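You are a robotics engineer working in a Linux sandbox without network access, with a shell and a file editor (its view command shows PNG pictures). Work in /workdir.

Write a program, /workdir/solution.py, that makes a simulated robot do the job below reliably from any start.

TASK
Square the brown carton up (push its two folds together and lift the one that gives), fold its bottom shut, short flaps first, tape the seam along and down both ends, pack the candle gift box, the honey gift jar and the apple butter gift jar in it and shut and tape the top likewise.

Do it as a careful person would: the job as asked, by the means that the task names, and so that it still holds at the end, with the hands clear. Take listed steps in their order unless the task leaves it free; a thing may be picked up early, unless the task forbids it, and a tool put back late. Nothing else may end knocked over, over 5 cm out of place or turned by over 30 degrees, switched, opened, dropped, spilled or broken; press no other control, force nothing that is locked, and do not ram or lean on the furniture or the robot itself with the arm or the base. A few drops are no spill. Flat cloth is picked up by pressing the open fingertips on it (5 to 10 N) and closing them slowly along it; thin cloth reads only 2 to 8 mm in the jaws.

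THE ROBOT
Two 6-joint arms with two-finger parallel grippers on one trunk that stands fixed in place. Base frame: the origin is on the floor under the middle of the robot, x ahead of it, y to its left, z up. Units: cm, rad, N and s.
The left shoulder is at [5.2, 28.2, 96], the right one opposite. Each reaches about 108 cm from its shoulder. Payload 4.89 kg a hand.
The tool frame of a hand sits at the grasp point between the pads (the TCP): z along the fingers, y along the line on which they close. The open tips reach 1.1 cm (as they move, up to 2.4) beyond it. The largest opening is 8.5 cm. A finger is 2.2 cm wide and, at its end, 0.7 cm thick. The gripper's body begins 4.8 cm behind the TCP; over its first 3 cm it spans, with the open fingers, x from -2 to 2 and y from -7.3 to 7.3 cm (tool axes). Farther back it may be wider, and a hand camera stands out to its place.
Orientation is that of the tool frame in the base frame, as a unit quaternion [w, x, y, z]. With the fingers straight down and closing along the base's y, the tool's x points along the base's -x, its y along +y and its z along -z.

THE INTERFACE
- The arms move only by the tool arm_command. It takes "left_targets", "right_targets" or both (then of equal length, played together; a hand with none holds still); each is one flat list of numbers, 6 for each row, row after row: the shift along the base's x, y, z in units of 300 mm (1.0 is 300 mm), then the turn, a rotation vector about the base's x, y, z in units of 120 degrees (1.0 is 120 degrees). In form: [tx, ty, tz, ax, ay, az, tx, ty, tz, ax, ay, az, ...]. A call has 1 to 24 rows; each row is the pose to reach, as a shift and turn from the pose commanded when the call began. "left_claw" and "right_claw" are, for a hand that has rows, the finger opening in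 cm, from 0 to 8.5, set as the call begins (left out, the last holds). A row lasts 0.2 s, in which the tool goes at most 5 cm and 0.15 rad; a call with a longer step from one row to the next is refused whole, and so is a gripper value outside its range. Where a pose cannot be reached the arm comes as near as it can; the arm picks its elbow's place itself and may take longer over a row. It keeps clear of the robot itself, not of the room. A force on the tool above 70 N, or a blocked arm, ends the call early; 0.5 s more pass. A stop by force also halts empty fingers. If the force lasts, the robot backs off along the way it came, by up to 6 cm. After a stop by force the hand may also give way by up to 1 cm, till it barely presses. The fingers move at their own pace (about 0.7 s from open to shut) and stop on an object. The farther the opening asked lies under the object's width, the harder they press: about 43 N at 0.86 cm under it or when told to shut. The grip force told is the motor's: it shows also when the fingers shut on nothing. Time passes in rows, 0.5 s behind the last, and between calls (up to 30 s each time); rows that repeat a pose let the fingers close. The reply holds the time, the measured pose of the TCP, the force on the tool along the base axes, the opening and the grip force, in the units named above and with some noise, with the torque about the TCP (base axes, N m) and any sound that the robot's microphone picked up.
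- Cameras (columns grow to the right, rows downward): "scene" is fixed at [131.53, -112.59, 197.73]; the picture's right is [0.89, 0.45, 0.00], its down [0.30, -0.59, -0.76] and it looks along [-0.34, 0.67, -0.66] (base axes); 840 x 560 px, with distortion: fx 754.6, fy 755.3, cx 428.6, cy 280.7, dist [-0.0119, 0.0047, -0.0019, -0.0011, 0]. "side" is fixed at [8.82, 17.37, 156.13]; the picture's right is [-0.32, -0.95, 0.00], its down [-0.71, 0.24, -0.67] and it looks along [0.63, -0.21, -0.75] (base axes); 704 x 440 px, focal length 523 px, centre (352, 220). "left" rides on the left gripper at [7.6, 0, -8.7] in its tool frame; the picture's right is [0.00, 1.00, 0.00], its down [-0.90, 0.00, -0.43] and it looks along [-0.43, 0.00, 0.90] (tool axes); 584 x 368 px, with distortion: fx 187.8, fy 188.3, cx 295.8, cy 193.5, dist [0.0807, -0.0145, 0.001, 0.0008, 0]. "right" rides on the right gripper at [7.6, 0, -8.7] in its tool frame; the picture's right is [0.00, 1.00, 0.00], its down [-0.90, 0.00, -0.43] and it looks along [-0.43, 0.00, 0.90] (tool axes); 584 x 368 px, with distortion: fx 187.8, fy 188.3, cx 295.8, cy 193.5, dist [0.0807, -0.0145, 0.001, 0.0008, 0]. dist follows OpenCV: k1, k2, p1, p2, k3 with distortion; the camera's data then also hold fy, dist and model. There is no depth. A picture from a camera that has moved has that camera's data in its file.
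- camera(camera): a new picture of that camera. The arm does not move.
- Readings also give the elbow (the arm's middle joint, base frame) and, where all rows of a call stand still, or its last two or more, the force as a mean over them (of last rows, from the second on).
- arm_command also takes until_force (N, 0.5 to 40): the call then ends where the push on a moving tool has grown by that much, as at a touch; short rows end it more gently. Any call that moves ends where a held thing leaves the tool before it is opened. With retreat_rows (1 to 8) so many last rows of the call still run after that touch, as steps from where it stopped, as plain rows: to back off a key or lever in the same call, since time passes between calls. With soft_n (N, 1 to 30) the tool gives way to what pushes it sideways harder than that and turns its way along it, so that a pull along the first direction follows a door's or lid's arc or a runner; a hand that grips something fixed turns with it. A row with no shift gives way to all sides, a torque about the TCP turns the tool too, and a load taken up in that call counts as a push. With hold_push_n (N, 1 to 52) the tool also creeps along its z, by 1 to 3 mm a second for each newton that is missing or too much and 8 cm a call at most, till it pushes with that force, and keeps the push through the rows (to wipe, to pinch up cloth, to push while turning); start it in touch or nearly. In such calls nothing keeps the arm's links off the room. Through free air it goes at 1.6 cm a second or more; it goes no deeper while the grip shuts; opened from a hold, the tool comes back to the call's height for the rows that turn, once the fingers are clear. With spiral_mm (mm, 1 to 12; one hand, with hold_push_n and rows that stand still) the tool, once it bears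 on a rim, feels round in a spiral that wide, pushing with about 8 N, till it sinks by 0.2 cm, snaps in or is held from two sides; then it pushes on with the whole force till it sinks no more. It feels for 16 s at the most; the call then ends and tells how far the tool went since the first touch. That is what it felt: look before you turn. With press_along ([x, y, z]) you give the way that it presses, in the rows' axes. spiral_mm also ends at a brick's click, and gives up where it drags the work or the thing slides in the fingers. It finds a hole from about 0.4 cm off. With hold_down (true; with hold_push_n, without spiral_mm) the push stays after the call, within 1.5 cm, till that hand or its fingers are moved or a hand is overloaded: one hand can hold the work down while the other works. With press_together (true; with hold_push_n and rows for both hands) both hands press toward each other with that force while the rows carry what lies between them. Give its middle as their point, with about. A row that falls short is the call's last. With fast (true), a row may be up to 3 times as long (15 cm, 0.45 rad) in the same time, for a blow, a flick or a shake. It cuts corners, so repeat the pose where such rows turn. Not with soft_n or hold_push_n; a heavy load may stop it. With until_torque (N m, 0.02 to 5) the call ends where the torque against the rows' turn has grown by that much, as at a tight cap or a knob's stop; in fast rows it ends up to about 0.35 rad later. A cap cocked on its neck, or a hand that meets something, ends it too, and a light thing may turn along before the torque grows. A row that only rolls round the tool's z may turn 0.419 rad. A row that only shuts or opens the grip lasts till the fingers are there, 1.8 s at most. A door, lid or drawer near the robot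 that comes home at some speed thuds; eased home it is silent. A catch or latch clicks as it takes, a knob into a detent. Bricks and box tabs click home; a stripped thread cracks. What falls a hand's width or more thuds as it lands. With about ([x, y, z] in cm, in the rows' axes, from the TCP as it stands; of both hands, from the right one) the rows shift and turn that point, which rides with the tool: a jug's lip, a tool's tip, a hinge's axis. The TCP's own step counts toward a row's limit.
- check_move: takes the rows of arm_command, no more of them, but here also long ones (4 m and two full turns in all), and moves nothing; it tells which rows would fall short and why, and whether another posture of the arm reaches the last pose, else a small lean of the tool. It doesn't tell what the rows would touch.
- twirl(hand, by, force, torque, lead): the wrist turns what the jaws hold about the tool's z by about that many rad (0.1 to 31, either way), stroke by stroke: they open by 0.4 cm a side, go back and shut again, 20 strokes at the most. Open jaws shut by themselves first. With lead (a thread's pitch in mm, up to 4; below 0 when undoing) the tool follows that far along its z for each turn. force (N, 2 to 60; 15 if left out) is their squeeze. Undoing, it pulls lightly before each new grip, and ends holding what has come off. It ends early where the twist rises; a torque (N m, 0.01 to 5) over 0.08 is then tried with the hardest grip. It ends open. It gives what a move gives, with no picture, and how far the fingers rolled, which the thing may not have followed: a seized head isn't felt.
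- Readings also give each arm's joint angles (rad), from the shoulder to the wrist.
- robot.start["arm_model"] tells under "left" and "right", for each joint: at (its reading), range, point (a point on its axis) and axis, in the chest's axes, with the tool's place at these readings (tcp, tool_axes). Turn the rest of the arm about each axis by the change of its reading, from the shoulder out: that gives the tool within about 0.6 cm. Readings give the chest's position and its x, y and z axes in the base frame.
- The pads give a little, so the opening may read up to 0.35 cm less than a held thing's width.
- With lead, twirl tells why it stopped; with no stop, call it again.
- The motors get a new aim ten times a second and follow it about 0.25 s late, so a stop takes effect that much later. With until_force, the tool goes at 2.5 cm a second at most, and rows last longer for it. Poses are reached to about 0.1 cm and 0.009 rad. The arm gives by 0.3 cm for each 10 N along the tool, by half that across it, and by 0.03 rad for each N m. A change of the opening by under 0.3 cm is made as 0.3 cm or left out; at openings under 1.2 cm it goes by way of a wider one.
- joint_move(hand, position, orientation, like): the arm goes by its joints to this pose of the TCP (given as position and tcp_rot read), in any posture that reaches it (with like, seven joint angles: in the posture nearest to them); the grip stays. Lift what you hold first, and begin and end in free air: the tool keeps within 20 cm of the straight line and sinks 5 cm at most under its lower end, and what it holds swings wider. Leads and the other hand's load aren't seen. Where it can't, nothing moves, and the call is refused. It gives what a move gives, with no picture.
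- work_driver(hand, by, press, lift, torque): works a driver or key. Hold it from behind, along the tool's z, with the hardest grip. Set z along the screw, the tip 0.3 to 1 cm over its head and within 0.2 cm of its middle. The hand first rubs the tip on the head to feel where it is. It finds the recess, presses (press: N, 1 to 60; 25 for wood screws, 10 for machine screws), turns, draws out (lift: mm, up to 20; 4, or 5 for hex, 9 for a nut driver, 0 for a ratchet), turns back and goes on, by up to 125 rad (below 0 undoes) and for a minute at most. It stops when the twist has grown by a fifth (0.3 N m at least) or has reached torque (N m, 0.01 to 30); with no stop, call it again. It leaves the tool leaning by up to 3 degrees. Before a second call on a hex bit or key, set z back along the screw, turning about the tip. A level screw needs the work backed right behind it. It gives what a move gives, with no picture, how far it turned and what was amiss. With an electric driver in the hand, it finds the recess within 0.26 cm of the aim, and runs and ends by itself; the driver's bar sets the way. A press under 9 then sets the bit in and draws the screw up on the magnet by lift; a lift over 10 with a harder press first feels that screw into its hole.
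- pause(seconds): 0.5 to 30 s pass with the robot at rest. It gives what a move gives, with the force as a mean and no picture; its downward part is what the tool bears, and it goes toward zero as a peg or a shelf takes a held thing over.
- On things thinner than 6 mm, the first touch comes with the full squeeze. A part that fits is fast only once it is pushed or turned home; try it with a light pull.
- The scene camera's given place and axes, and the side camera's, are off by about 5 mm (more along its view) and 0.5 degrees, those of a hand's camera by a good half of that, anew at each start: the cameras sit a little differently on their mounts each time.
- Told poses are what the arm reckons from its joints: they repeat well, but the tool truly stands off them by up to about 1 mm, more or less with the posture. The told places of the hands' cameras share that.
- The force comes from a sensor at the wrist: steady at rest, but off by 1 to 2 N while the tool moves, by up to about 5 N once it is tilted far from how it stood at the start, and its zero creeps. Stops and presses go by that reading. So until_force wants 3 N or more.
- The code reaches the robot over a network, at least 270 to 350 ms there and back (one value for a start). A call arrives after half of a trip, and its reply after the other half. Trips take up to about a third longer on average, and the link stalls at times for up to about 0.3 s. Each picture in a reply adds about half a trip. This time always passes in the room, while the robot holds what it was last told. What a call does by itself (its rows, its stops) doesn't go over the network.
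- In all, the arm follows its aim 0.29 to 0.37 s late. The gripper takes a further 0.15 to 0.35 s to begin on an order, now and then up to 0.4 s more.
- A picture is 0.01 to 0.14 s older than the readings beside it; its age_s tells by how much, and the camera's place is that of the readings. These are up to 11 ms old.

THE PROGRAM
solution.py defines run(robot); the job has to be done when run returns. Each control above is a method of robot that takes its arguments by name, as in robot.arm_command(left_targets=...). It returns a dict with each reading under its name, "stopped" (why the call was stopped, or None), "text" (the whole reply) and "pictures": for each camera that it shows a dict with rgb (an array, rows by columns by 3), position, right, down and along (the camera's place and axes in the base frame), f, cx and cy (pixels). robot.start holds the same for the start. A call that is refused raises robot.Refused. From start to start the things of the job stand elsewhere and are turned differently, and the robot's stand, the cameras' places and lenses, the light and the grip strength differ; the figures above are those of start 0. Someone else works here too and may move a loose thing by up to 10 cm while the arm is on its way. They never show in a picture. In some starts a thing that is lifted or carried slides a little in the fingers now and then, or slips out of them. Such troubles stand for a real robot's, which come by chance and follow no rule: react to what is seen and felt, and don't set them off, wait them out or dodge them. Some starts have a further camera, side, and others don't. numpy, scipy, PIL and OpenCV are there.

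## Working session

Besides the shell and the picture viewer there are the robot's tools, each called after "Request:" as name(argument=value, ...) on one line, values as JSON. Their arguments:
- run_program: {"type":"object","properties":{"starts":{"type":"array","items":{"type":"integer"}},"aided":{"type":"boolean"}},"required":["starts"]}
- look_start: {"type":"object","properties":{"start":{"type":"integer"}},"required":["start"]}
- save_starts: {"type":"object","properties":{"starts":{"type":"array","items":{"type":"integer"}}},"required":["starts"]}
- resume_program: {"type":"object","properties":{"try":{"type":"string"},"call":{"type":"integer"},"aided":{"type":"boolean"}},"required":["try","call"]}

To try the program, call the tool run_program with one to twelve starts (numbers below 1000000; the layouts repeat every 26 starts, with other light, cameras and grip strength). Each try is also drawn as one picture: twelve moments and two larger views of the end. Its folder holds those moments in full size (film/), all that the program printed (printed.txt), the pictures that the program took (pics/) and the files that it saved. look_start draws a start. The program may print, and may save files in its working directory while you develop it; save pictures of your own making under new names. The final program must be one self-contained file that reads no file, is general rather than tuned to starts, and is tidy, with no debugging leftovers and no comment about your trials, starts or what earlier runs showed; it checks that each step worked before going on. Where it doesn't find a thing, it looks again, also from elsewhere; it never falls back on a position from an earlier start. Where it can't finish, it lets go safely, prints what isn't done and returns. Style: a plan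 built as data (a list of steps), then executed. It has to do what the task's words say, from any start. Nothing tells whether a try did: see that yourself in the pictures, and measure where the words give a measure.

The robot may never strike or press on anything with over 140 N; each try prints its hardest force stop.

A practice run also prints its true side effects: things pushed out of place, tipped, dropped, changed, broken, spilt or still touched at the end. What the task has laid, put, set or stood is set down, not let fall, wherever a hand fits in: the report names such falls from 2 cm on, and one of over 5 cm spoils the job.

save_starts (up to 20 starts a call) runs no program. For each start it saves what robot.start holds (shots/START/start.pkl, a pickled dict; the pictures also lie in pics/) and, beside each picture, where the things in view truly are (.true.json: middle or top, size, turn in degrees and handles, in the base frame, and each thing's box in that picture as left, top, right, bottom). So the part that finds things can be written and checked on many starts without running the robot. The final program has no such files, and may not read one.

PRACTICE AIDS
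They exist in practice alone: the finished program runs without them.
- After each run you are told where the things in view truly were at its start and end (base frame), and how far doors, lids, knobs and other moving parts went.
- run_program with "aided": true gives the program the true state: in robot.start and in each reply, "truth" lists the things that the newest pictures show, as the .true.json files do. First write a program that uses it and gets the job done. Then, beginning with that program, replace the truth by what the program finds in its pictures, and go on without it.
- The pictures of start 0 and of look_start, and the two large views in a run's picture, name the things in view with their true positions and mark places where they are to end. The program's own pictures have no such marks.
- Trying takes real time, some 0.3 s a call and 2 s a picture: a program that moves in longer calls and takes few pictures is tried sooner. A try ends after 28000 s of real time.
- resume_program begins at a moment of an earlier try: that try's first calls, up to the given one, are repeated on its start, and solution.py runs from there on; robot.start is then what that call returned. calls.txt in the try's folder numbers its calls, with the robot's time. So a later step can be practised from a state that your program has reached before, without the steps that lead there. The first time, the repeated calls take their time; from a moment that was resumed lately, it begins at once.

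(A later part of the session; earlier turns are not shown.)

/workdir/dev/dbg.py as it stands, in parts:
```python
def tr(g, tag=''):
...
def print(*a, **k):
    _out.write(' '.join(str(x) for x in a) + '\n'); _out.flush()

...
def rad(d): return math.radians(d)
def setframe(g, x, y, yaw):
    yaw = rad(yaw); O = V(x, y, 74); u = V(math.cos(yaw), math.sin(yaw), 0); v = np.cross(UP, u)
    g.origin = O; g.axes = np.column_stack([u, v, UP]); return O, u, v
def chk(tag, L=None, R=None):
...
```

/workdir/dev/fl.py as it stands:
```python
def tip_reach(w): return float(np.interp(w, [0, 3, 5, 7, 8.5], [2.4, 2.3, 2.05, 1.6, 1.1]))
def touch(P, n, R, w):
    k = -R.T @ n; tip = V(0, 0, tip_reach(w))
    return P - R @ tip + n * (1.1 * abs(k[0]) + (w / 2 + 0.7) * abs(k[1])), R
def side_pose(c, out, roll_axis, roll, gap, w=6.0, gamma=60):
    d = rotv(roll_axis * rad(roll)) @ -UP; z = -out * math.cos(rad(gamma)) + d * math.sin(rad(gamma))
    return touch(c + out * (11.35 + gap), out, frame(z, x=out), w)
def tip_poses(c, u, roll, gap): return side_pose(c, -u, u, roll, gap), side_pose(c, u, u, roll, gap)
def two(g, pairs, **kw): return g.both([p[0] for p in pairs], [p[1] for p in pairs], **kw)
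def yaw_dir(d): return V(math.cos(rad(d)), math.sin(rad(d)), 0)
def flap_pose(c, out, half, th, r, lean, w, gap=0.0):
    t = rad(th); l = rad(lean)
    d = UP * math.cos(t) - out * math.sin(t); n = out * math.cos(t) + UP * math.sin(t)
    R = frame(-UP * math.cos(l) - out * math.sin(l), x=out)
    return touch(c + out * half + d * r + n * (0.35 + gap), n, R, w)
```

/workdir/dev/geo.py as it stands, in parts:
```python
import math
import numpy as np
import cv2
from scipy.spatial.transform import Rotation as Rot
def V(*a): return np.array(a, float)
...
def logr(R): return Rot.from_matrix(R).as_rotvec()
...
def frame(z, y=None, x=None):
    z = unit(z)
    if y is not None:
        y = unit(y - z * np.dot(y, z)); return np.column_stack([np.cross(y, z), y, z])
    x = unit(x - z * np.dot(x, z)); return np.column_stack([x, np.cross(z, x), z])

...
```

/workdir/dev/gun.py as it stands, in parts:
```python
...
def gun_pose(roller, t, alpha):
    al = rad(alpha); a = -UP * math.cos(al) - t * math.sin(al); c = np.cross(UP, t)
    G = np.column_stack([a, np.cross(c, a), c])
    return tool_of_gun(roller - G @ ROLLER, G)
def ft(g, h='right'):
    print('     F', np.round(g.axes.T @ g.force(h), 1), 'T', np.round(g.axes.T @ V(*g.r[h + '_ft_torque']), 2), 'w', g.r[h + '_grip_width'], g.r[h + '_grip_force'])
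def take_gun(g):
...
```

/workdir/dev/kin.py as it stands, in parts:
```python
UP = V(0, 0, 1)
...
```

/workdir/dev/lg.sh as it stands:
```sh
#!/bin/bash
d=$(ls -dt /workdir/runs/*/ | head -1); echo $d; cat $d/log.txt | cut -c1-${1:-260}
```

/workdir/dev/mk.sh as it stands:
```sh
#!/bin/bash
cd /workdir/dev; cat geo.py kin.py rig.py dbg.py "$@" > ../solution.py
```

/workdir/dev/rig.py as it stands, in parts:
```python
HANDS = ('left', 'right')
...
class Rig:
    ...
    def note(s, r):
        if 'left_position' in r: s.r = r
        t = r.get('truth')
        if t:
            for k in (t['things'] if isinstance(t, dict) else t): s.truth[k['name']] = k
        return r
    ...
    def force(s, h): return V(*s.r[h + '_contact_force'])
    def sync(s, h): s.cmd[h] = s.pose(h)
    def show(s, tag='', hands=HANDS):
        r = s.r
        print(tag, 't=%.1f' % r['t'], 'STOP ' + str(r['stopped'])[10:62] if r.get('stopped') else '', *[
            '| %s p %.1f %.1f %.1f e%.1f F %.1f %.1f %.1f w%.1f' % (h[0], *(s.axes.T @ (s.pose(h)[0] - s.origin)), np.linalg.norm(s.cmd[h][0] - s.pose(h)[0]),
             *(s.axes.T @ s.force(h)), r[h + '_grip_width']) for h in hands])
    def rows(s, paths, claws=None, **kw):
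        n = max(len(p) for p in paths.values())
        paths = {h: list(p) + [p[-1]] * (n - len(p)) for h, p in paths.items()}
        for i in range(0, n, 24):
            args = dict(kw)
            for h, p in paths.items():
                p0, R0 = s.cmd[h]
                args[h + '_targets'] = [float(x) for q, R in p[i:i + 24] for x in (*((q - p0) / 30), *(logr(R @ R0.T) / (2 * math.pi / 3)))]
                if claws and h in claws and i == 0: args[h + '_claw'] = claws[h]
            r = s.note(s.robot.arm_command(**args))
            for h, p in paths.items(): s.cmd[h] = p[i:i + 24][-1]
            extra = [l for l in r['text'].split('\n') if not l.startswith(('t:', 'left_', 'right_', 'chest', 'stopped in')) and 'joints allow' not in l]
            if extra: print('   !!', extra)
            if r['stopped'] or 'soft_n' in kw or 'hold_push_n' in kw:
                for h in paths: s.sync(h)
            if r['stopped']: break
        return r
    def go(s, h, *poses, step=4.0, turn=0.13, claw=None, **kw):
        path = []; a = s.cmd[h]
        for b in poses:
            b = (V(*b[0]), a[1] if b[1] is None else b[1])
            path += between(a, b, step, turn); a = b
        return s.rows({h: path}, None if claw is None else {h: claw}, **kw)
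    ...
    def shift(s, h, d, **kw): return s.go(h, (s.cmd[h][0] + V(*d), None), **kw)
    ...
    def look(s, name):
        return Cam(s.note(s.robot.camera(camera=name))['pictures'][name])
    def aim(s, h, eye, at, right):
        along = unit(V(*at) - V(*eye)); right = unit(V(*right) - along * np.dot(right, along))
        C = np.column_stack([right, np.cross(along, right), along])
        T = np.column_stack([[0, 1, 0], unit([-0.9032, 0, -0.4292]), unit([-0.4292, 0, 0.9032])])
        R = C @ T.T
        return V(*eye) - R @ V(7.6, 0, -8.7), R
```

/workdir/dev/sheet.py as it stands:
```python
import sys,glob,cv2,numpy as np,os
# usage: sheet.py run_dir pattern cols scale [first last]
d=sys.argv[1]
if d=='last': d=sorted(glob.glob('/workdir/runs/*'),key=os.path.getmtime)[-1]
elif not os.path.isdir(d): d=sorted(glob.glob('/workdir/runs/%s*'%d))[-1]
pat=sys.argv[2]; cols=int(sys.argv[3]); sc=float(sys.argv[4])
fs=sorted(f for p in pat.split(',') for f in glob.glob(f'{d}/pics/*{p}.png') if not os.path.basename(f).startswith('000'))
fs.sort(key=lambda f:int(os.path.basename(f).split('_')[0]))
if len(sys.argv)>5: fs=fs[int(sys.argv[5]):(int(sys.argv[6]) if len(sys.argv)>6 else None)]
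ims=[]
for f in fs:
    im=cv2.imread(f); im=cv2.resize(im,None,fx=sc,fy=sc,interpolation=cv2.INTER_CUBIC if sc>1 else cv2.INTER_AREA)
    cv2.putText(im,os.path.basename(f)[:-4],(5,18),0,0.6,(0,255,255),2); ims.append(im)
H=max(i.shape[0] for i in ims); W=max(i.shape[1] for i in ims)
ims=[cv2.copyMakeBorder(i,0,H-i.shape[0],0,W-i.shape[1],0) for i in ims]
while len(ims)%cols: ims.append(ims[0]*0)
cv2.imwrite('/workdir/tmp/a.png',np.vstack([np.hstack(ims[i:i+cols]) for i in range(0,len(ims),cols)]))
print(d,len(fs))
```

```bash
cd /workdir/dev; ./lg.sh 900; python3 sheet.py last scene 3 0.75
```

```text
/workdir/runs/019_start18/
   chk a l q[ 0.8  0.9  1.8  3.4  2.4 -0.5] reach 31.8 low 6.4 r q[-0.1  0.9  1.5  2.2  0.5 -2.9] reach 21.2 low 6.4 gap 19.8
   chk b l q[ 0.1  0.4  2.   2.5  0.8 -0.5] reach 36.6 low 14.1 r q[ 0.2  1.4  0.   0.6  1.4 -2. ] reach -6.1 low 14.1 gap 25.8
 t=74.4  | l p -15.2 -1.4 8.8 e0.1 F 2.1 1.6 0.0 w6.0 | r p 15.2 -1.2 8.8 e0.1 F 2.5 -0.2 -0.5 w6.0
 t=76.2  | l p -13.6 -1.3 8.8 e0.1 F 2.3 1.2 -0.3 w6.0 | r p 13.5 -1.3 8.8 e0.0 F 3.4 0.6 -0.3 w6.0
   T  wall 88.2 bot -0 -0 0 0 top -0 -0 0 0 c [69.4, -8.0, 74.2] -39.0 0 
 t=77.8  | l p -13.2 -1.3 8.8 e0.3 F -7.2 1.5 0.0 w6.0 | r p 13.2 -1.4 8.9 e0.4 F 12.4 0.4 -0.8 w6.0
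   T  wall 89.9 bot -0 -0 0 0 top -0 -0 0 0 c [69.5, -8.1, 74.2] -39.0 0 
   !! ['right hand out of reach, approached as far as the arm can: row 21 (row 21: joint 3 at its end (1 is at the shoulder); short by 0.4 cm and 0.07 rad)']
   !! ['right hand out of reach, approached as far as the arm can: row 1 (row 1: joint 3 at its end (1 is at the shoulder); short by 0.5 cm and 0.052 rad)']
 t=84.7  | l p -17.3 5.2 17.1 e1.5 F -5.2 0.3 -2.2 w6.0 | r p 9.0 2.1 17.7 e2.4 F 6.8 0.1 -0.6 w6.0
   T  wall 92.2 bot -0 -0 0 0 top -0 -0 0 0 c [63.2, -8.4, 88.0] -46.0 75 
 t=87.0  | l p -17.3 5.2 15.7 e1.7 F -5.2 0.8 1.5 w6.1 | r p 9.0 2.1 16.3 e2.6 F 7.9 0.2 0.7 w6.1
   T  wall 92.6 bot -0 -0 0 0 top -0 -0 3 0 c [63.1, -8.5, 86.9] -46.0 76 
   !! ['right hand out of reach, approached as far as the arm can: row 4 (row 4: joint 3 at its end (1 is at the shoulder); short by 0.6 cm and 0.0 rad)']
 t=88.8  | l p -19.0 5.3 15.7 e2.7 F 1.2 0.3 -2.2 w6.0 | r p 10.0 2.0 16.2 e2.4 F 0.4 1.1 -0.6 w6.0
   T  wall 89.9 bot -0 -0 0 -0 top -0 -0 1 1 c [64.2, -7.0, 87.1] -45.0 90 
[{'name': 'brown carton', 'centre': [64.2, -7.0, 87.1], 'size': [22.0, 11.1, 0.4], 'yaw': -45.0, 'tilt': 90, 'foot_top_z': [81.6, 92.7]}, {'name': 'brown carton inside', 'top': [69.6, -1.5, 92.1], 'size': [20.8, 13.8], 'yaw': -45.0}, {'name': 'brown carton right wall', 'centre': [77.5, -9.4, 87.1], 'moves': 'turns', 'axis': [0.0, 0.0, 1.0], 'pivot': [72.1, -14.6, 87.1], 'now': 89.9, 'shut_open': [90.0, 0.0]}, {'name': 'brown carton left wall', 'centre': [61.6, 6.3, 87.1], 'moves': 'turns', 'axis': [0.0, 0.0, 1.0], 'pivot': [67.0, 11.5, 87.1], 'now': 89.9, 'shut_open': [90.0, 0.0]}, {'name': 'brown carton back wall', 'centre': [75.0, 3.9, 87.1], 'moves': 'turns', 'axis': [0.0, 0.0, 1.0], 'pivot': [82.7, -3.9, 87.1], 'now': 90.1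, 'shut_open': [90.0, 0.0]}]
/workdir/runs/019_start18 3
```

View /workdir/tmp/a.png

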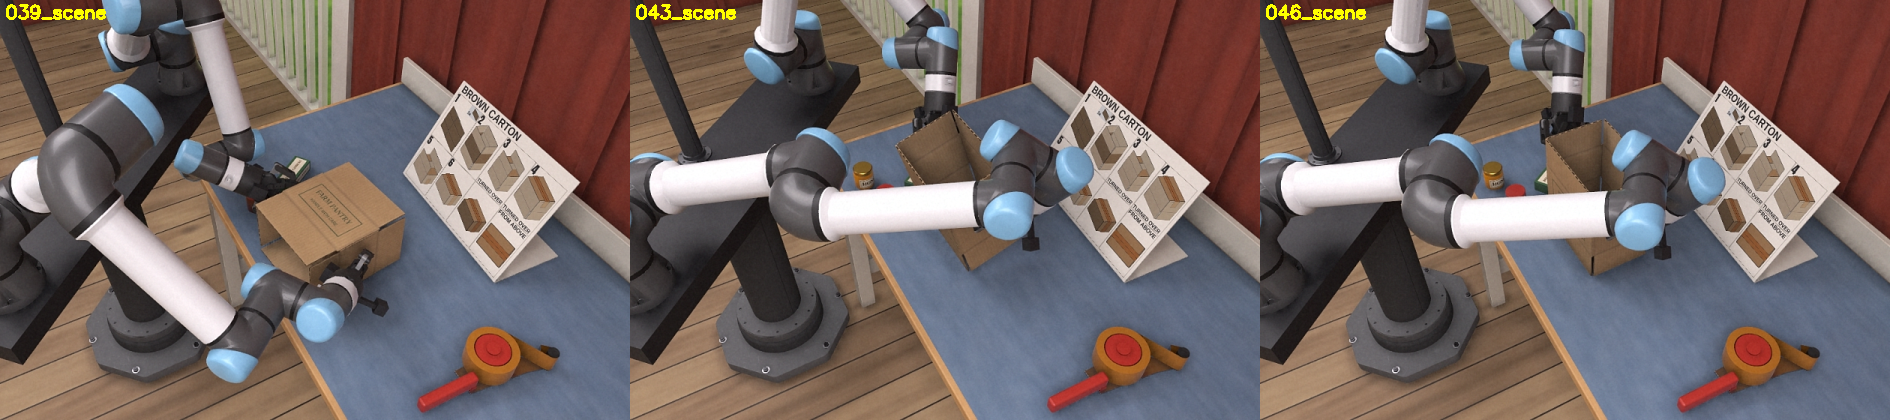

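```bash
cd /workdir/dev; tail -2 ../runs/019_start18/calls.txt; cat > e7.py <<'E'
def run(robot):
    g = Rig(robot); O, u, v = setframe(g, 69.6, -1.5, -45)
    c = O + UP * 18.6
    def sp(th, r=5.5, gap=0.0): return flap_pose(c, -u, 11, th, r, 22, 3, gap), flap_pose(c, u, 11, th, r, 22, 3, gap)
    for th in (0, 90, 135): chk(th, *sp(th))
    two(g, [sp(0, 5.5, 4), sp(0, 5.5, 1.0)], claws={'left': 3, 'right': 3}); g.show()
    for a, b in ((0, 30), (30, 60), (60, 90), (90, 120), (120, 140)):
        two(g, [sp(th, 5.5 - th / 140) for th in range(a, b + 1, 5)], step=0.7); g.show(b); tr(g)
    g.look('scene')
    for th0 in (120, 100, 80, 60):
        two(g, [sp(th, 4.5) for th in range(th0 + 15, th0 - 1, -5)], step=0.7); g.show(th0); tr(g)
    g.look('scene')
E
./mk.sh gun.py fl.py e7.py
```

```text
32 88.8 s arm_command
33 89.1 s camera
```

Request:
resume_program(try="019_start18", call=32, aided=true)

```text
start 18: the program ran to its end; ended at 111 s after 12 calls; force stops 0; side effects: none; picture: runs/020_start18/film.png
truly, at the start (base frame, cm): brown carton middle [72.0, -9.8, 74.2], turned -39.0 degrees; candle gift box middle [52.3, 15.0, 75.6], turned 80.0 degrees; brown carton inside top [68.8, -13.6, 81.8], turned -39.0 degrees; honey gift jar middle [37.5, 8.6, 77.0], turned 74.0 degrees; apple butter gift jar middle [46.7, 2.0, 77.0], turned -151.0 degrees; brown carton left bottom flap middle [63.6, -14.5, 74.8], turned to 0.0 degrees (shut 90.0, open 0.0); brown carton front bottom flap middle [66.0, -17.0, 74.2], turned to 0.0 degrees (shut 90.0, open 0.0); brown carton left top flap middle [75.0, -0.6, 74.8], turned to 0.0 degrees (shut 90.0, open 0.0); brown carton back bottom flap middle [77.6, -26.5, 75.1], turned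 to 0.0 degrees (shut 90.0, open 0.0); brown carton front top flap middle [77.9, -2.5, 74.2], turned to 0.0 degrees (shut 90.0, open 0.0); brown carton left wall middle [69.3, -7.5, 74.8], turned to 2.0 degrees (shut 90.0, open 0.0); brown carton right bottom flap middle [80.6, -28.5, 74.4], turned to -0.0 degrees (shut 90.0, open 0.0); leaflet middle [102.3, 16.4, 87.3], turned -49.0 degrees
truly, at the end (base frame, cm): brown carton middle [64.5, -7.3, 87.1], turned -44.0 degrees; candle gift box middle [52.3, 15.0, 75.6], turned 80.0 degrees; brown carton inside top [69.8, -1.8, 92.1], turned -44.0 degrees; honey gift jar middle [37.5, 8.6, 77.0], turned 74.0 degrees; apple butter gift jar middle [46.7, 2.0, 77.0], turned -151.0 degrees; brown carton right bottom flap middle [75.4, -7.2, 93.8], turned to 67.0 degrees (shut 90.0, open 0.0); brown carton left bottom flap middle [64.5, 3.4, 93.5], turned to 72.4 degrees (shut 90.0, open 0.0); brown carton left wall middle [62.0, 5.9, 87.1], turned to 89.1 degrees (shut 90.0, open 0.0); brown carton back bottom flap middle [75.4, 3.5, 96.5], turned to -0.0 degrees (shut 90.0, open 0.0); brown carton right wall middle [77.9, -9.7, 87.1], turned to 89.1 degrees (shut 90.0, open 0.0); brown carton front bottom flap middle [64.5, -7.3, 96.5], turned to 0.1 degrees (shut 90.0, open 0.0); brown carton back wall middle [75.4, 3.5, 87.1], turned to 90.9 degrees (shut 90.0, open 0.0); brown carton left top flap middle [62.0, 5.9, 78.2], turned to -0.0 degrees (shut 90.0, open 0.0); brown carton right top flap middle [77.9, -9.7, 78.2], turned to -0.0 degrees (shut 90.0, open 0.0); brown carton back top flap middle [75.4, 3.5, 77.8], turned to 0.8 degrees (shut 90.0, open 0.0); brown carton front top flap middle [64.5, -7.2,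 77.8], turned to 1.3 degrees (shut 90.0, open 0.0)
truly, parts that move: brown carton left bottom flap turns from 90 (shut) to 0 (open) degrees: 0 at the start, 0 to 134.7 on the way, 72.4 at the end; brown carton front bottom flap turns from 90 (shut) to 0 (open) degrees: 0 at the start, 0 to 0.1 on the way, 0.1 at the end; brown carton left top flap turns from 90 (shut) to 0 (open) degrees: 0 at the start, 0 to 0 on the way, -0 at the end; brown carton back bottom flap turns from 90 (shut) to 0 (open) degrees: 0 at the start, 0 to 0 on the way, -0 at the end; brown carton front top flap turns from 90 (shut) to 0 (open) degrees: 0 at the start, 0 to 3.1 on the way, 1.3 at the end; brown carton left wall turns from 90 (shut) to 0 (open) degrees: 2 at the start, 2 to 92.6 on the way, 89.1 at the end; brown carton right bottom flap turns from 90 (shut) to 0 (open) degrees: -0 at the start, -0 to 125.2 on the way, 67 at the end; brown carton right wall turns from 90 (shut) to 0 (open) degrees: 88.1 at the start, 88.1 to 92.6 on the way, 89.1 at the end
```

```bash
cd /workdir/dev; ./lg.sh 900; python3 sheet.py last scene 3 0.75
```

```text
/workdir/runs/020_start18/
   chk 0 l q[ 0.3  0.2  1.8  2.4  1.4 -0.5] reach 31.7 low 29.3 r q[ 0.1  0.9  0.6  1.3  1.3 -2.3] reach 3.8 low 29.1 gap 26.0
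   chk 90 l q[ 0.3  0.4  1.7  2.5  1.4 -0.4] reach 27.4 low 24.6 r q[ 0.2  0.8  0.9  1.5  1.3 -2.2] reach 8.4 low 24.6 gap 12.2
   chk 135 l q[ 0.3  0.5  1.7  2.6  1.4 -0.4] reach 29.1 low 20.9 r q[ 0.2  0.8  1.   1.6  1.3 -2.2] reach 9.2 low 20.9 gap 13.5
 t=90.7  | l p -14.2 -0.0 26.2 e0.1 F 0.8 -0.1 -0.6 w3.0 | r p 14.2 -0.1 26.3 e0.1 F 0.6 1.0 -0.5 w3.0
30 t=93.5  | l p -10.1 0.0 25.8 e0.1 F -3.3 -0.5 -0.4 w3.0 | r p 10.2 -0.0 25.9 e0.2 F 4.6 0.5 0.0 w3.0
   T  wall 89.2 bot 25 32 0 -0 top -0 -0 1 1 c [64.5, -7.3, 87.2] -45.0 90 
60 t=95.9  | l p -7.7 -0.0 23.8 e0.1 F -0.1 -0.8 3.1 w3.0 | r p 7.8 -0.0 23.9 e0.2 F 3.5 1.1 1.1 w3.0
   T  wall 89.1 bot 54 58 0 -0 top -0 -0 1 1 c [64.5, -7.3, 87.1] -45.0 90 
90 t=98.3  | l p -6.9 -0.0 21.8 e0.3 F 3.9 -0.4 5.7 w3.0 | r p 6.9 0.0 21.7 e0.3 F -0.8 0.6 4.0 w3.0
   T  wall 89.1 bot 79 82 0 -0 top -0 -0 1 1 c [64.5, -7.3, 87.1] -45.0 90 
120 t=100.7  | l p -7.1 -0.0 19.6 e0.2 F 3.8 -0.1 4.4 w3.0 | r p 7.1 -0.0 19.6 e0.2 F -2.8 0.3 3.1 w3.0
   T  wall 89.1 bot 112 108 0 -0 top -0 -0 1 1 c [64.5, -7.3, 87.1] -45.0 90 
140 t=102.7  | l p -7.8 -0.0 18.4 e0.2 F 3.4 -0.1 4.1 w3.0 | r p 7.7 -0.0 18.3 e0.2 F -3.7 0.9 2.0 w3.0
   T  wall 89.1 bot 135 125 0 -0 top -0 -0 1 1 c [64.5, -7.3, 87.1] -45.0 90 
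120 t=105.0  | l p -7.3 -0.0 19.5 e0.1 F 4.0 -0.3 0.5 w3.0 | r p 7.4 -0.0 19.6 e0.1 F -0.8 1.1 0.6 w3.0
   T  wall 89.1 bot 116 109 0 -0 top -0 -0 1 1 c [64.5, -7.3, 87.1] -45.0 90 
100 t=106.8  | l p -7.3 -0.0 20.8 e0.1 F 2.1 -0.1 0.2 w3.0 | r p 7.3 0.0 21.0 e0.1 F 0.2 0.9 0.5 w3.0
   T  wall 89.1 bot 95 92 0 -0 top -0 -0 1 1 c [64.5, -7.3, 87.1] -44.0 90 
80 t=108.5  | l p -7.5 -0.0 22.0 e0.1 F 1.7 -0.0 -0.8 w3.0 | r p 7.6 -0.0 22.2 e0.1 F 0.4 0.6 -0.2 w3.0
   T  wall 89.1 bot 73 75 0 -0 top -0 -0 1 1 c [64.5, -7.3, 87.1] -44.0 90 
60 t=110.3  | l p -8.1 -0.0 23.3 e0.1 F 1.7 -0.4 -0.8 w3.0 | r p 8.2 -0.0 23.5 e0.1 F 0.1 0.6 -0.6 w3.0
   T  wall 89.1 bot 72 67 0 -0 top -0 -0 1 1 c [64.5, -7.3, 87.1] -44.0 90 
/workdir/runs/020_start18 2
```

View /workdir/tmp/a.png

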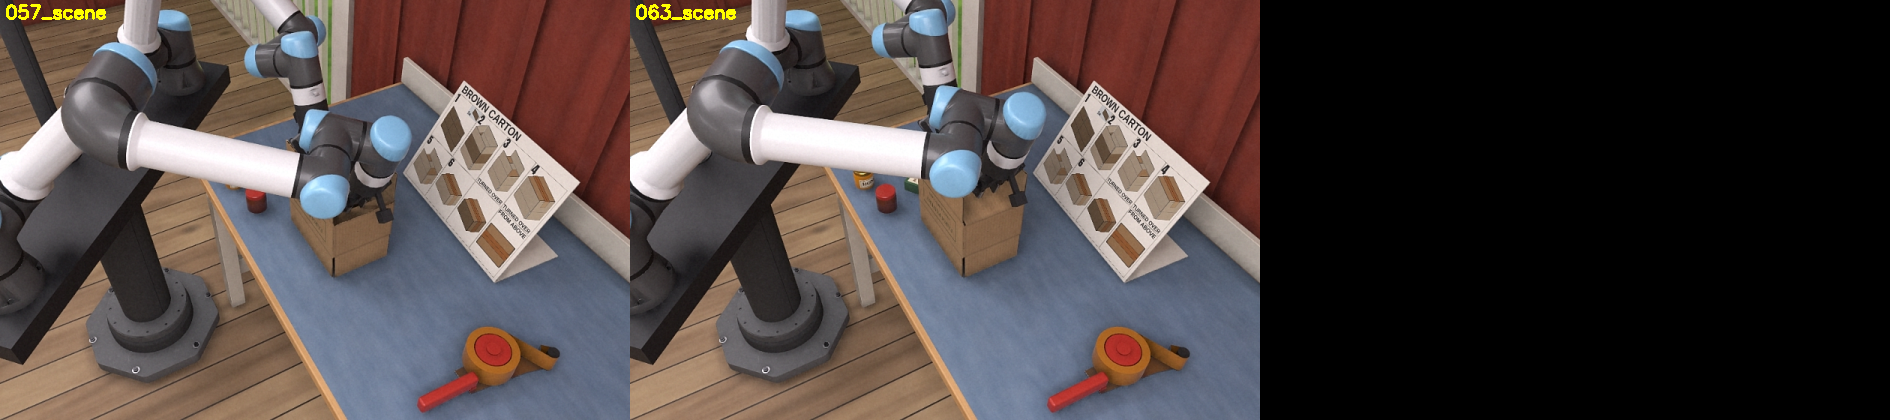

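```bash
cd /workdir/dev; cat > e7.py <<'E'
def run(robot):
    g = Rig(robot); O, u, v = setframe(g, 69.8, -1.8, -44.5)
    c = O + UP * 18.6
    def sp(th, r=4.5, gap=0.0): return flap_pose(c, -u, 11, th, r, 22, 3, gap), flap_pose(c, u, 11, th, r, 22, 3, gap)
    for hold in (0, 0, 0, 15, 0, 30):
        two(g, [sp(th) for th in range(70, 146, 5)], step=0.9); g.show(hold); tr(g)
        if hold: g.note(robot.pause(seconds=hold))
        two(g, [sp(th) for th in range(140, 59, -10)], step=1.4); tr(g)
    g.note(robot.pause(seconds=30)); g.look('scene'); tr(g)
E
./mk.sh gun.py fl.py e7.py; tail -1 ../runs/020_start18/calls.txt
```

```text
44 110.6 s camera
```

Request:
resume_program(try="020_start18", call=43, aided=true)

```text
start 18: the program ran to its end; ended at 231 s after 16 calls; force stops 0; side effects: none; picture: runs/021_start18/film.png
truly, at the start (base frame, cm): brown carton middle [72.0, -9.8, 74.2], turned -39.0 degrees; candle gift box middle [52.3, 15.0, 75.6], turned 80.0 degrees; brown carton inside top [68.8, -13.6, 81.8], turned -39.0 degrees; honey gift jar middle [37.5, 8.6, 77.0], turned 74.0 degrees; apple butter gift jar middle [46.7, 2.0, 77.0], turned -151.0 degrees; brown carton left bottom flap middle [63.6, -14.5, 74.8], turned to 0.0 degrees (shut 90.0, open 0.0); brown carton front bottom flap middle [66.0, -17.0, 74.2], turned to 0.0 degrees (shut 90.0, open 0.0); brown carton left top flap middle [75.0, -0.6, 74.8], turned to 0.0 degrees (shut 90.0, open 0.0); brown carton back bottom flap middle [77.6, -26.5, 75.1], turned to 0.0 degrees (shut 90.0, open 0.0); brown carton front top flap middle [77.9, -2.5, 74.2], turned to 0.0 degrees (shut 90.0, open 0.0); brown carton left wall middle [69.3, -7.5, 74.8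], turned to 2.0 degrees (shut 90.0, open 0.0); brown carton right bottom flap middle [80.6, -28.5, 74.4], turned to -0.0 degrees (shut 90.0, open 0.0); leaflet middle [102.3, 16.4, 87.3], turned -49.0 degrees
truly, at the end (base frame, cm): brown carton middle [64.4, -7.2, 87.1], turned -44.0 degrees; candle gift box middle [52.3, 15.0, 75.6], turned 80.0 degrees; brown carton inside top [69.7, -1.7, 92.1], turned -44.0 degrees; honey gift jar middle [37.5, 8.6, 77.0], turned 74.0 degrees; apple butter gift jar middle [46.7, 2.0, 77.0], turned -151.0 degrees; brown carton right bottom flap middle [75.3, -6.8, 92.8], turned to 82.6 degrees (shut 90.0, open 0.0); brown carton left bottom flap middle [64.4, 3.2, 92.8], turned to 83.0 degrees (shut 90.0, open 0.0); brown carton left wall middle [61.7, 5.9, 87.1], turned to 88.5 degrees (shut 90.0, open 0.0); brown carton right wall middle [77.9, -9.5, 87.1], turned to 88.5 degrees (shut 90.0, open 0.0); brown carton back bottom flap middle [75.3, 3.6, 96.5], turned to -0.0 degrees (shut 90.0, open 0.0); brown carton front bottom flap middle [64.4, -7.2, 96.5], turned to 0.1 degrees (shut 90.0, open 0.0); brown carton back wall middle [75.3, 3.6, 87.1], turned to 91.5 degrees (shut 90.0, open 0.0); brown carton left top flap middle [61.7, 5.9, 78.2], turned to -0.0 degrees (shut 90.0, open 0.0); brown carton right top flap middle [77.9, -9.5, 78.2], turned to -0.0 degrees (shut 90.0, open 0.0); brown carton back top flap middle [75.2, 3.6, 77.8], turned to 1.1 degrees (shut 90.0, open 0.0); brown carton front top flap middle [64.5, -7.2, 77.8], turned to 0.9 degrees (shut 90.0, open 0.0)
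truly, parts that move: brown carton left bottom flap turns from 90 (shut) to 0 (open) degrees: 0 at the start, 0 to 137.8 on the way, 83 at the end; brown carton front bottom flap turns from 90 (shut) to 0 (open) degrees: 0 at the start, 0 to 0.1 on the way, 0.1 at the end; brown carton left top flap turns from 90 (shut) to 0 (open) degrees: 0 at the start, 0 to 0 on the way, -0 at the end; brown carton back bottom flap turns from 90 (shut) to 0 (open) degrees: 0 at the start, 0 to 0 on the way, -0 at the end; brown carton front top flap turns from 90 (shut) to 0 (open) degrees: 0 at the start, 0 to 1.4 on the way, 0.9 at the end; brown carton left wall turns from 90 (shut) to 0 (open) degrees: 2 at the start, 2 to 89.9 on the way, 88.5 at the end; brown carton right bottom flap turns from 90 (shut) to 0 (open) degrees: -0 at the start, -0 to 136.4 on the way, 82.6 at the end; brown carton right wall turns from 90 (shut) to 0 (open) degrees: 89.9 at the start, 88.4 to 89.9 on the way, 88.5 at the end
```

```bash
cd /workdir/dev; ./lg.sh 130
```

```text
/workdir/runs/021_start18/
0 t=114.6  | l p -8.0 -0.0 18.0 e0.2 F 2.9 0.8 3.8 w3.0 | r p 8.0 0.0 18.0 e0.2 F -0.8 0.4 3.5 w3.0
   T  wall 88.8 bot 138 134 0 -0 top -0 -0 1 1 c [64.5, -7.3, 87.1] -44.0 90 
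   T  wall 89.0 bot 77 73 0 -0 top -0 -0 1 1 c [64.5, -7.3, 87.1] -44.0 90 
0 t=121.7  | l p -8.1 0.0 18.1 e0.2 F 3.0 0.2 3.7 w3.0 | r p 8.0 0.0 18.0 e0.2 F -1.2 0.9 3.8 w3.0
   T  wall 88.8 bot 137 135 0 -0 top -0 -0 1 1 c [64.4, -7.3, 87.1] -44.0 90 
   T  wall 88.8 bot 79 76 0 -0 top -0 -0 1 1 c [64.4, -7.3, 87.1] -44.0 90 
0 t=128.9  | l p -8.0 -0.0 18.0 e0.2 F 2.6 -0.2 3.9 w3.0 | r p 8.1 0.0 18.0 e0.2 F -0.6 0.9 3.8 w3.0
   T  wall 88.7 bot 137 135 0 -0 top -0 -0 1 1 c [64.4, -7.3, 87.1] -44.0 90 
   T  wall 88.7 bot 80 78 0 -0 top -0 -0 1 1 c [64.4, -7.3, 87.1] -44.0 90 
15 t=136.1  | l p -8.1 0.0 18.0 e0.1 F 2.8 -0.5 3.4 w3.0 | r p 8.0 -0.0 18.0 e0.2 F -1.1 1.2 3.9 w3.0
   T  wall 88.6 bot 137 135 0 -0 top -0 -0 1 1 c [64.4, -7.3, 87.1] -44.0 90 
   T  wall 88.6 bot 83 82 0 -0 top -0 -0 1 1 c [64.4, -7.3, 87.1] -44.0 90 
0 t=159.1  | l p -8.1 0.0 18.0 e0.1 F 2.2 0.1 3.2 w3.0 | r p 8.1 0.0 18.0 e0.1 F -1.1 1.0 2.7 w3.0
   T  wall 88.4 bot 138 136 0 -0 top -0 -0 1 1 c [64.4, -7.2, 87.1] -44.0 90 
   T  wall 88.5 bot 83 82 0 -0 top -0 -0 1 1 c [64.4, -7.2, 87.1] -44.0 90 
30 t=166.3  | l p -8.1 0.0 18.0 e0.1 F 2.8 -0.4 3.4 w3.0 | r p 8.1 0.1 18.0 e0.1 F -0.7 1.0 3.5 w3.0
   T  wall 88.5 bot 137 136 0 -0 top -0 -0 1 1 c [64.4, -7.2, 87.1] -44.0 90 
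   T  wall 88.5 bot 83 83 0 -0 top -0 -0 1 1 c [64.4, -7.2, 87.1] -44.0 90 
   T  wall 88.5 bot 83 83 0 -0 top -0 -0 1 1 c [64.4, -7.2, 87.1] -44.0 90 
```

```bash
cd /workdir/dev
cat >> rig.py <<'E'
    def swing(s, goals, claws=None):
        paths = {h: swing(h, s.cmd[h], b) for h, b in goals.items()}
        return s.rows(paths, claws)
E
cat > e7.py <<'E'
def run(robot):
    g = Rig(robot); O, u, v = setframe(g, 69.7, -1.7, -44)
    c = O + UP * 18.6
    def lp(th, r=4.5, gap=0.0): return flap_pose(c, v, 7.5, th, r, 25, 6, gap), flap_pose(c, -v, 7.5, th, r, 25, 6, gap)
    for th in (0, 90): chk(th, *lp(th))
    up = lambda P, d: [(p + UP * d, R) for p, R in P]
    two(g, [up([g.cmd['left'], g.cmd['right']], 8)])
    a = up(lp(0, 5.5, 3), 5)
    g.swing({'left': a[0], 'right': a[1]}, claws={'left': 6, 'right': 6}); g.show()
    two(g, [lp(0, 5.5, 3), lp(0, 5.5, 1.0)]); g.show()
    for a, b in ((0, 15), (15, 30), (30, 60), (60, 80), (80, 90), (90, 95), (95, 100), (100, 105), (105, 110)):
        two(g, [lp(th, 5.5 - th / 100) for th in range(a, b + 1, 5)], step=0.6); g.show(b); tr(g)
        if max(abs(g.force(h)[2]) for h in HANDS) > 16: break
    g.look('scene'); g.note(robot.pause(seconds=15)); g.show()
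    two(g, [lp(th, 4.6) for th in range(b, 19, -5)], step=0.7); g.show(); tr(g)
    g.look('scene')
E
./mk.sh gun.py fl.py e7.py; tail -3 ../runs/021_start18/calls.txt
```

```text
57 200.0 s arm_command
58 230.8 s pause
59 231.2 s camera
```

Request:
resume_program(try="021_start18", call=57, aided=true)

```text
start 18: the program ran to its end; ended at 244 s after 16 calls; force stops 0; side effects: gift carton back bottom is still touched; gift carton front bottom is still touched; picture: runs/022_start18/film.png
truly, at the start (base frame, cm): brown carton middle [72.0, -9.8, 74.2], turned -39.0 degrees; candle gift box middle [52.3, 15.0, 75.6], turned 80.0 degrees; brown carton inside top [68.8, -13.6, 81.8], turned -39.0 degrees; honey gift jar middle [37.5, 8.6, 77.0], turned 74.0 degrees; apple butter gift jar middle [46.7, 2.0, 77.0], turned -151.0 degrees; brown carton left bottom flap middle [63.6, -14.5, 74.8], turned to 0.0 degrees (shut 90.0, open 0.0); brown carton front bottom flap middle [66.0, -17.0, 74.2], turned to 0.0 degrees (shut 90.0, open 0.0); brown carton left top flap middle [75.0, -0.6, 74.8], turned to 0.0 degrees (shut 90.0, open 0.0); brown carton back bottom flap middle [77.6, -26.5, 75.1], turned to 0.0 degrees (shut 90.0, open 0.0); brown carton front top flap middle [77.9, -2.5, 74.2], turned to 0.0 degrees (shut 90.0, open 0.0); brown carton left wall middle [69.3, -7.5, 74.8], turned to 2.0 degrees (shut 90.0, open 0.0); brown carton right bottom flap middle [80.6, -28.5, 74.4], turned to -0.0 degrees (shut 90.0, open 0.0); leaflet middle [102.3, 16.4, 87.3], turned -49.0 degrees
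truly, at the end (base frame, cm): brown carton middle [64.5, -7.3, 87.1], turned -44.0 degrees; candle gift box middle [52.3, 15.0, 75.6], turned 80.0 degrees; brown carton inside top [69.9, -1.8, 92.1], turned -44.0 degrees; honey gift jar middle [37.5, 8.6, 77.0], turned 74.0 degrees; apple butter gift jar middle [46.7, 2.0, 77.0], turned -151.0 degrees; brown carton front bottom flap middle [67.0, -4.8, 94.0], turned to 70.0 degrees (shut 90.0, open 0.0); brown carton back bottom flap middle [72.7, 1.1, 94.0], turned to 70.1 degrees (shut 90.0, open 0.0); brown carton left bottom flap middle [64.6, 3.3, 92.4], turned to 88.4 degrees (shut 90.0, open 0.0); brown carton right bottom flap middle [75.1, -7.0, 92.4], turned to 88.4 degrees (shut 90.0, open 0.0); brown carton back wall middle [75.2, 3.7, 87.1], turned to 90.1 degrees (shut 90.0, open 0.0); brown carton left wall middle [61.8, 6.0, 87.1], turned to 89.9 degrees (shut 90.0, open 0.0); brown carton right wall middle [77.9, -9.6, 87.1], turned to 89.9 degrees (shut 90.0, open 0.0); brown carton front top flap middle [64.6, -7.3, 77.8], turned to 1.2 degrees (shut 90.0, open 0.0); brown carton back top flap middle [75.2, 3.7, 77.8], turned to 0.7 degrees (shut 90.0, open 0.0); brown carton left top flap middle [61.8, 6.0, 78.2], turned to -0.0 degrees (shut 90.0, open 0.0); brown carton right top flap middle [77.9, -9.6, 78.2], turned to -0.0 degrees (shut 90.0, open 0.0)
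truly, parts that move: brown carton left bottom flap turns from 90 (shut) to 0 (open) degrees: 0 at the start, 0 to 137.8 on the way, 88.4 at the end; brown carton front bottom flap turns from 90 (shut) to 0 (open) degrees: 0 at the start, 0 to 90.3 on the way, 70 at the end; brown carton left top flap turns from 90 (shut) to 0 (open) degrees: 0 at the start, 0 to 0 on the way, -0 at the end; brown carton back bottom flap turns from 90 (shut) to 0 (open) degrees: 0 at the start, 0 to 90.3 on the way, 70.1 at the end; brown carton front top flap turns from 90 (shut) to 0 (open) degrees: 0 at the start, 0 to 1.3 on the way, 1.2 at the end; brown carton left wall turns from 90 (shut) to 0 (open) degrees: 2 at the start, 2 to 90.1 on the way, 89.9 at the end; brown carton right bottom flap turns from 90 (shut) to 0 (open) degrees: -0 at the start, -0 to 136.4 on the way, 88.4 at the end; brown carton right wall turns from 90 (shut) to 0 (open) degrees: 89.1 at the start, 88.4 to 90.1 on the way, 89.9 at the end
```

```bash
cd /workdir/dev; ./lg.sh 200; python3 sheet.py last scene 3 0.75
```

```text
/workdir/runs/022_start18/
   chk 0 l q[ 0.2  0.9  0.7  1.3  1.2 -2.2] reach 4.7 low 27.5 r q[ 0.2  0.3  1.8  2.5  1.3 -0.5] reach 31.7 low 27.5 gap 19.3
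   chk 90 l q[ 0.3  0.8  0.9  1.5  1.2 -2.1] reach 8.1 low 23.8 r q[ 0.3  0.4  1.7  2.5  1.4 -0.5] reach 27.7 low 23.8 gap 7.6
 t=205.1  | l p 0.0 12.6 30.8 e0.0 F -0.6 0.9 -0.7 w6.0 | r p -0.0 -12.6 30.8 e0.1 F 1.2 -0.2 -0.5 w6.0
 t=206.7  | l p 0.0 10.6 25.8 e0.0 F -0.6 0.7 -0.8 w6.0 | r p -0.1 -10.7 25.8 e0.1 F 0.7 -0.4 -0.4 w6.0
15 t=208.7  | l p -0.0 8.3 25.8 e0.3 F -0.1 7.8 -1.2 w6.0 | r p -0.0 -8.2 25.7 e0.2 F 0.3 -6.5 -0.8 w6.0
   T  wall 88.8 bot 83 83 14 13 top -0 -0 1 1 c [64.4, -7.2, 87.2] -44.0 90 
30 t=210.4  | l p -0.1 7.1 25.3 e0.5 F -1.5 14.0 -1.9 w6.1 | r p 0.1 -6.9 25.3 e0.4 F 2.1 -12.6 -0.3 w6.1
   T  wall 89.9 bot 84 84 27 26 top -0 -0 1 1 c [64.5, -7.3, 87.2] -44.0 90 
60 t=212.8  | l p -0.0 4.4 23.3 e0.2 F -1.3 6.0 2.2 w6.1 | r p 0.0 -4.4 23.3 e0.3 F 2.0 -5.2 3.3 w6.1
   T  wall 89.9 bot 88 88 58 58 top -0 -0 1 1 c [64.5, -7.3, 87.1] -44.0 90 
80 t=214.9  | l p -0.0 3.8 22.2 e0.5 F -0.9 3.2 7.0 w6.1 | r p 0.0 -3.8 22.2 e0.5 F 2.2 -2.4 7.7 w6.1
   T  wall 89.9 bot 89 89 72 73 top -0 -0 1 1 c [64.5, -7.3, 87.1] -44.0 90 
90 t=216.4  | l p -0.0 3.6 21.5 e0.4 F -1.9 -0.3 7.0 w6.1 | r p 0.0 -3.7 21.5 e0.5 F 1.1 -0.2 7.7 w6.1
   T  wall 89.9 bot 89 89 82 83 top -0 -0 1 1 c [64.5, -7.3, 87.1] -44.0 90 
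95 t=217.8  | l p -0.0 3.6 21.1 e0.4 F -1.5 0.1 6.3 w6.1 | r p 0.0 -3.6 21.2 e0.5 F 2.0 1.8 7.4 w6.1
   T  wall 89.9 bot 90 90 86 88 top -0 -0 1 1 c [64.5, -7.3, 87.1] -44.0 90 
100 t=219.2  | l p -0.0 3.6 21.0 e0.5 F -2.8 -1.2 9.4 w6.1 | r p -0.0 -3.6 21.0 e0.5 F 2.1 2.0 7.6 w6.1
   T  wall 89.9 bot 90 90 90 90 top -0 -0 1 1 c [64.5, -7.3, 87.1] -44.0 90 
105 t=222.3  | l p 0.0 3.6 20.9 e0.8 F -1.4 -1.7 14.1 w6.2 | r p -0.0 -3.7 20.9 e0.8 F -0.3 2.3 13.6 w6.2
   T  wall 90.1 bot 90 90 90 90 top -0 -0 1 1 c [64.5, -7.3, 87.1] -44.0 90 
110 t=224.5  | l p -0.0 3.6 20.9 e1.1 F -1.1 -2.2 18.9 w6.2 | r p -0.0 -3.7 20.9 e1.1 F -0.8 1.9 18.1 w6.1
   T  wall 90.1 bot 90 90 90 90 top -0 -0 1 1 c [64.5, -7.3, 87.1] -44.0 90 
 t=240.8  | l p -0.0 3.6 20.9 e1.1 F -1.5 -2.2 19.0 w6.2 | r p -0.0 -3.7 20.9 e1.1 F -1.0 2.0 18.1 w6.1
 t=243.2 STOP  row 9 (right hand): the held thing left the tool; t | l p 0.0 4.0 22.2 e0.0 F 0.9 0.1 1.5 w5.9 | r p 0.0 -4.0 22.3 e0.0 F 1.8 0.2 1.8 w5.9
   T  wall 90.0 bot 89 88 71 72 top -0 -0 1 1 c [64.5, -7.4, 87.1] -44.0 90 
/workdir/runs/022_start18 2
```

View /workdir/tmp/a.png

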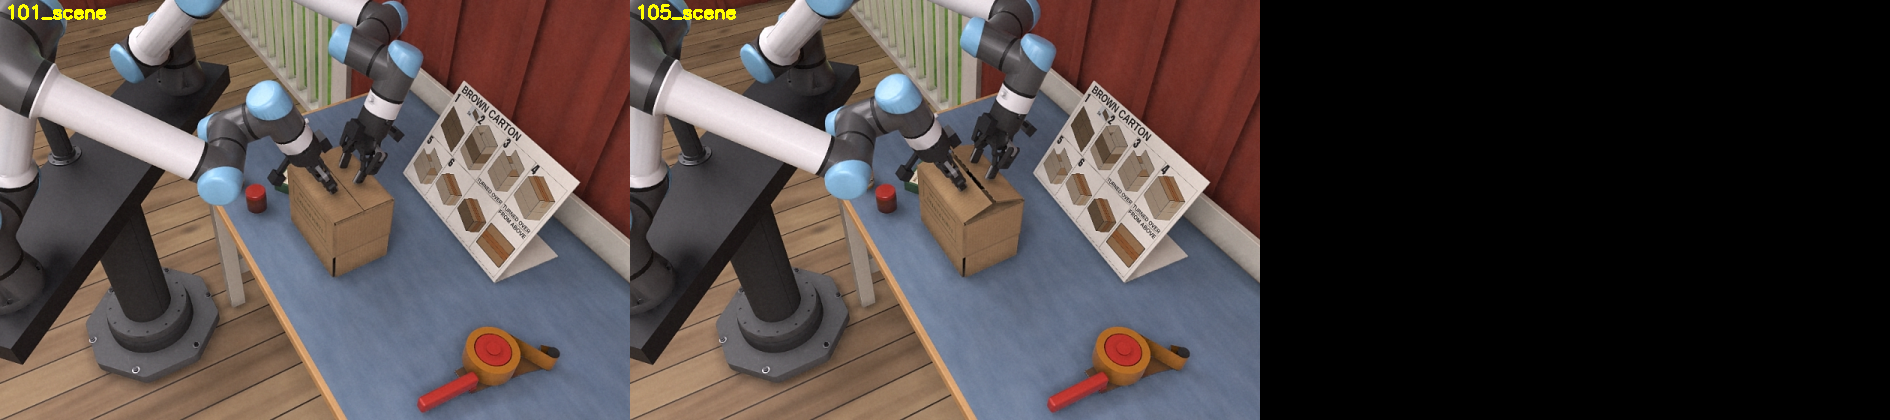

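```bash
cd /workdir/dev; python3 - <<'E'
s=open('rig.py').read()
a=s.index("        for i in range(0, n, 24):"); b=s.index("    def go(")
s=s[:a]+'''        i = 0
        while i < n:
            args = dict(kw)
            for h, p in paths.items():
                p0, R0 = s.cmd[h]
                args[h + '_targets'] = [float(x) for q, R in p[i:i + 24] for x in (*((q - p0) / 30), *(logr(R @ R0.T) / (2 * math.pi / 3)))]
                if claws and h in claws and i == 0: args[h + '_claw'] = claws[h]
            r = s.note(s.robot.arm_command(**args))
            for h, p in paths.items(): s.cmd[h] = p[i:i + 24][-1]
            extra = [l for l in r['text'].split('\\n') if not l.startswith(('t:', 'left_', 'right_', 'chest', 'stopped in')) and 'joints allow' not in l]
            if extra: print('   !!', extra)
            if r['stopped'] or 'soft_n' in kw or 'hold_push_n' in kw:
                for h in paths: s.sync(h)
            if not r['stopped']: i += 24
            elif 'left the tool' in r['stopped']:
                print('   (left the tool)'); i += max(int(re.search(r'row (\\d+)', r['stopped'])[1]) - 2, 0); claws = None
            else: break
        return r
'''+s[b:]
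open('rig.py','w').write(s)
s=open('geo.py').read().replace("import math\n","import math\nimport re\n"); open('geo.py','w').write(s)
E
cat > e8.py <<'E'
def run(robot):
    g = Rig(robot); O, u, v = setframe(g, 69.9, -1.8, -44)
    c = O + UP * 18.45
    def lp(th, r=4.5, gap=0.0): return flap_pose(c, v, 7.5, th, r, 25, 6, gap), flap_pose(c, -v, 7.5, th, r, 25, 6, gap)
    two(g, [lp(th, 4.6) for th in range(65, 19, -5)] + [lp(20, 6, 3)], step=0.9); g.show(); tr(g)
    up = lambda P, d: [(p + UP * d, R) for p, R in P]
    two(g, [up([g.cmd['left'], g.cmd['right']], 6)]); g.look('scene'); tr(g)
    p, R = g.aim('right', (88, -38, 108), (112, -36, 76), (0, 1, 0))
    g.go('right', (V(75, -35, 108), None)); g.swing({'right': (p, R)}); g.look('right')
    take_gun(g)
    g.shift('right', (-15, -8, 20))
    g.swing({'right': gun_pose(c + u * 20 + UP * 2, -u, 0)}); g.show(); ft(g)
    R = frame(-UP * math.cos(rad(25)) + u * math.sin(rad(25)), x=-u)
    def hp(th, r=5.6):
        w = min(8.5, 2 * (7.5 - r * math.sin(rad(th)) + 0.35 * math.cos(rad(th))))
        return touch(c - u * 3 + UP * (r * math.cos(rad(th)) + 0.35 * math.sin(rad(th))), UP, R, w), w
    g.swing({'left': (hp(30)[0][0] + UP * 5, R)}, claws={'left': 8.5}); g.look('left')
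    for th in (30, 40, 47, 55, 65, 80, 90):
        P, w = hp(th); g.go('left', P, claw=w, step=0.4); g.show('%d %.1f' % (th, w)); tr(g)
    g.shift('left', (0, 0, -0.6), step=0.3); g.show(); tr(g); g.look('scene')
E
./mk.sh gun.py fl.py e8.py; tail -2 ../runs/022_start18/calls.txt
```

```text
72 243.2 s arm_command
73 243.5 s camera
```

Request:
resume_program(try="022_start18", call=72, aided=true)

```text
start 18: the program ran to its end; ended at 298 s after 27 calls; force stops 0; side effects: gift carton back bottom is still touched; gift carton front bottom is still touched; gift gun is still touched; picture: runs/023_start18/film.png
truly, at the start (base frame, cm): brown carton middle [72.0, -9.8, 74.2], turned -39.0 degrees; candle gift box middle [52.3, 15.0, 75.6], turned 80.0 degrees; brown carton inside top [68.8, -13.6, 81.8], turned -39.0 degrees; honey gift jar middle [37.5, 8.6, 77.0], turned 74.0 degrees; apple butter gift jar middle [46.7, 2.0, 77.0], turned -151.0 degrees; brown carton left bottom flap middle [63.6, -14.5, 74.8], turned to 0.0 degrees (shut 90.0, open 0.0); brown carton front bottom flap middle [66.0, -17.0, 74.2], turned to 0.0 degrees (shut 90.0, open 0.0); brown carton left top flap middle [75.0, -0.6, 74.8], turned to 0.0 degrees (shut 90.0, open 0.0); brown carton back bottom flap middle [77.6, -26.5, 75.1], turned to 0.0 degrees (shut 90.0, open 0.0); brown carton front top flap middle [77.9, -2.5, 74.2], turned to 0.0 degrees (shut 90.0, open 0.0); brown carton left wall middle [69.3, -7.5, 74.8], turned to 2.0 degrees (shut 90.0, open 0.0); brown carton right bottom flap middle [80.6, -28.5, 74.4], turned to -0.0 degrees (shut 90.0, open 0.0); leaflet middle [102.3, 16.4, 87.3], turned -49.0 degrees
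truly, at the end (base frame, cm): brown carton middle [64.5, -7.3, 87.1], turned -44.0 degrees; candle gift box middle [52.3, 15.0, 75.6], turned 80.0 degrees; brown carton inside top [69.9, -1.8, 92.1], turned -44.0 degrees; honey gift jar middle [37.5, 8.6, 77.0], turned 74.0 degrees; apple butter gift jar middle [46.7, 2.0, 77.0], turned -151.0 degrees; brown carton left bottom flap middle [64.6, 3.3, 92.3], turned to 90.0 degrees (shut 90.0, open 0.0); brown carton back bottom flap middle [72.6, 1.0, 92.7], turned to 90.3 degrees (shut 90.0, open 0.0); brown carton front bottom flap middle [67.2, -4.6, 92.7], turned to 90.3 degrees (shut 90.0, open 0.0); red tape gun middle [87.8, -19.0, 108.6], turned 30.0 degrees; brown carton left wall middle [61.9, 6.0, 87.1], turned to 89.9 degrees (shut 90.0, open 0.0); brown carton right bottom flap middle [75.2, -6.9, 92.3], turned to 90.0 degrees (shut 90.0, open 0.0); brown carton back wall middle [75.2, 3.7, 87.1], turned to 90.1 degrees (shut 90.0, open 0.0); brown carton right wall middle [77.9, -9.6, 87.1], turned to 89.9 degrees (shut 90.0, open 0.0); brown carton left top flap middle [61.9, 6.0, 78.2], turned to -0.0 degrees (shut 90.0, open 0.0); brown carton front top flap middle [64.6, -7.3, 77.8], turned to 1.2 degrees (shut 90.0, open 0.0); brown carton back top flap middle [75.2, 3.7, 77.8], turned to 0.8 degrees (shut 90.0, open 0.0)
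truly, parts that move: brown carton left bottom flap turns from 90 (shut) to 0 (open) degrees: 0 at the start, 0 to 90 on the way, 90 at the end; brown carton front bottom flap turns from 90 (shut) to 0 (open) degrees: 0 at the start, 0 to 90.3 on the way, 90.3 at the end; brown carton left top flap turns from 90 (shut) to 0 (open) degrees: 0 at the start, 0 to 0 on the way, -0 at the end; brown carton back bottom flap turns from 90 (shut) to 0 (open) degrees: 0 at the start, 0 to 90.3 on the way, 90.3 at the end; brown carton front top flap turns from 90 (shut) to 0 (open) degrees: 0 at the start, 0 to 1.3 on the way, 1.2 at the end; brown carton left wall turns from 90 (shut) to 0 (open) degrees: 2 at the start, 2 to 90.1 on the way, 89.9 at the end; brown carton right bottom flap turns from 90 (shut) to 0 (open) degrees: -0 at the start, -0 to 90 on the way, 90 at the end; brown carton right wall turns from 90 (shut) to 0 (open) degrees: 88.5 at the start, 88.5 to 90.1 on the way, 89.9 at the end
```

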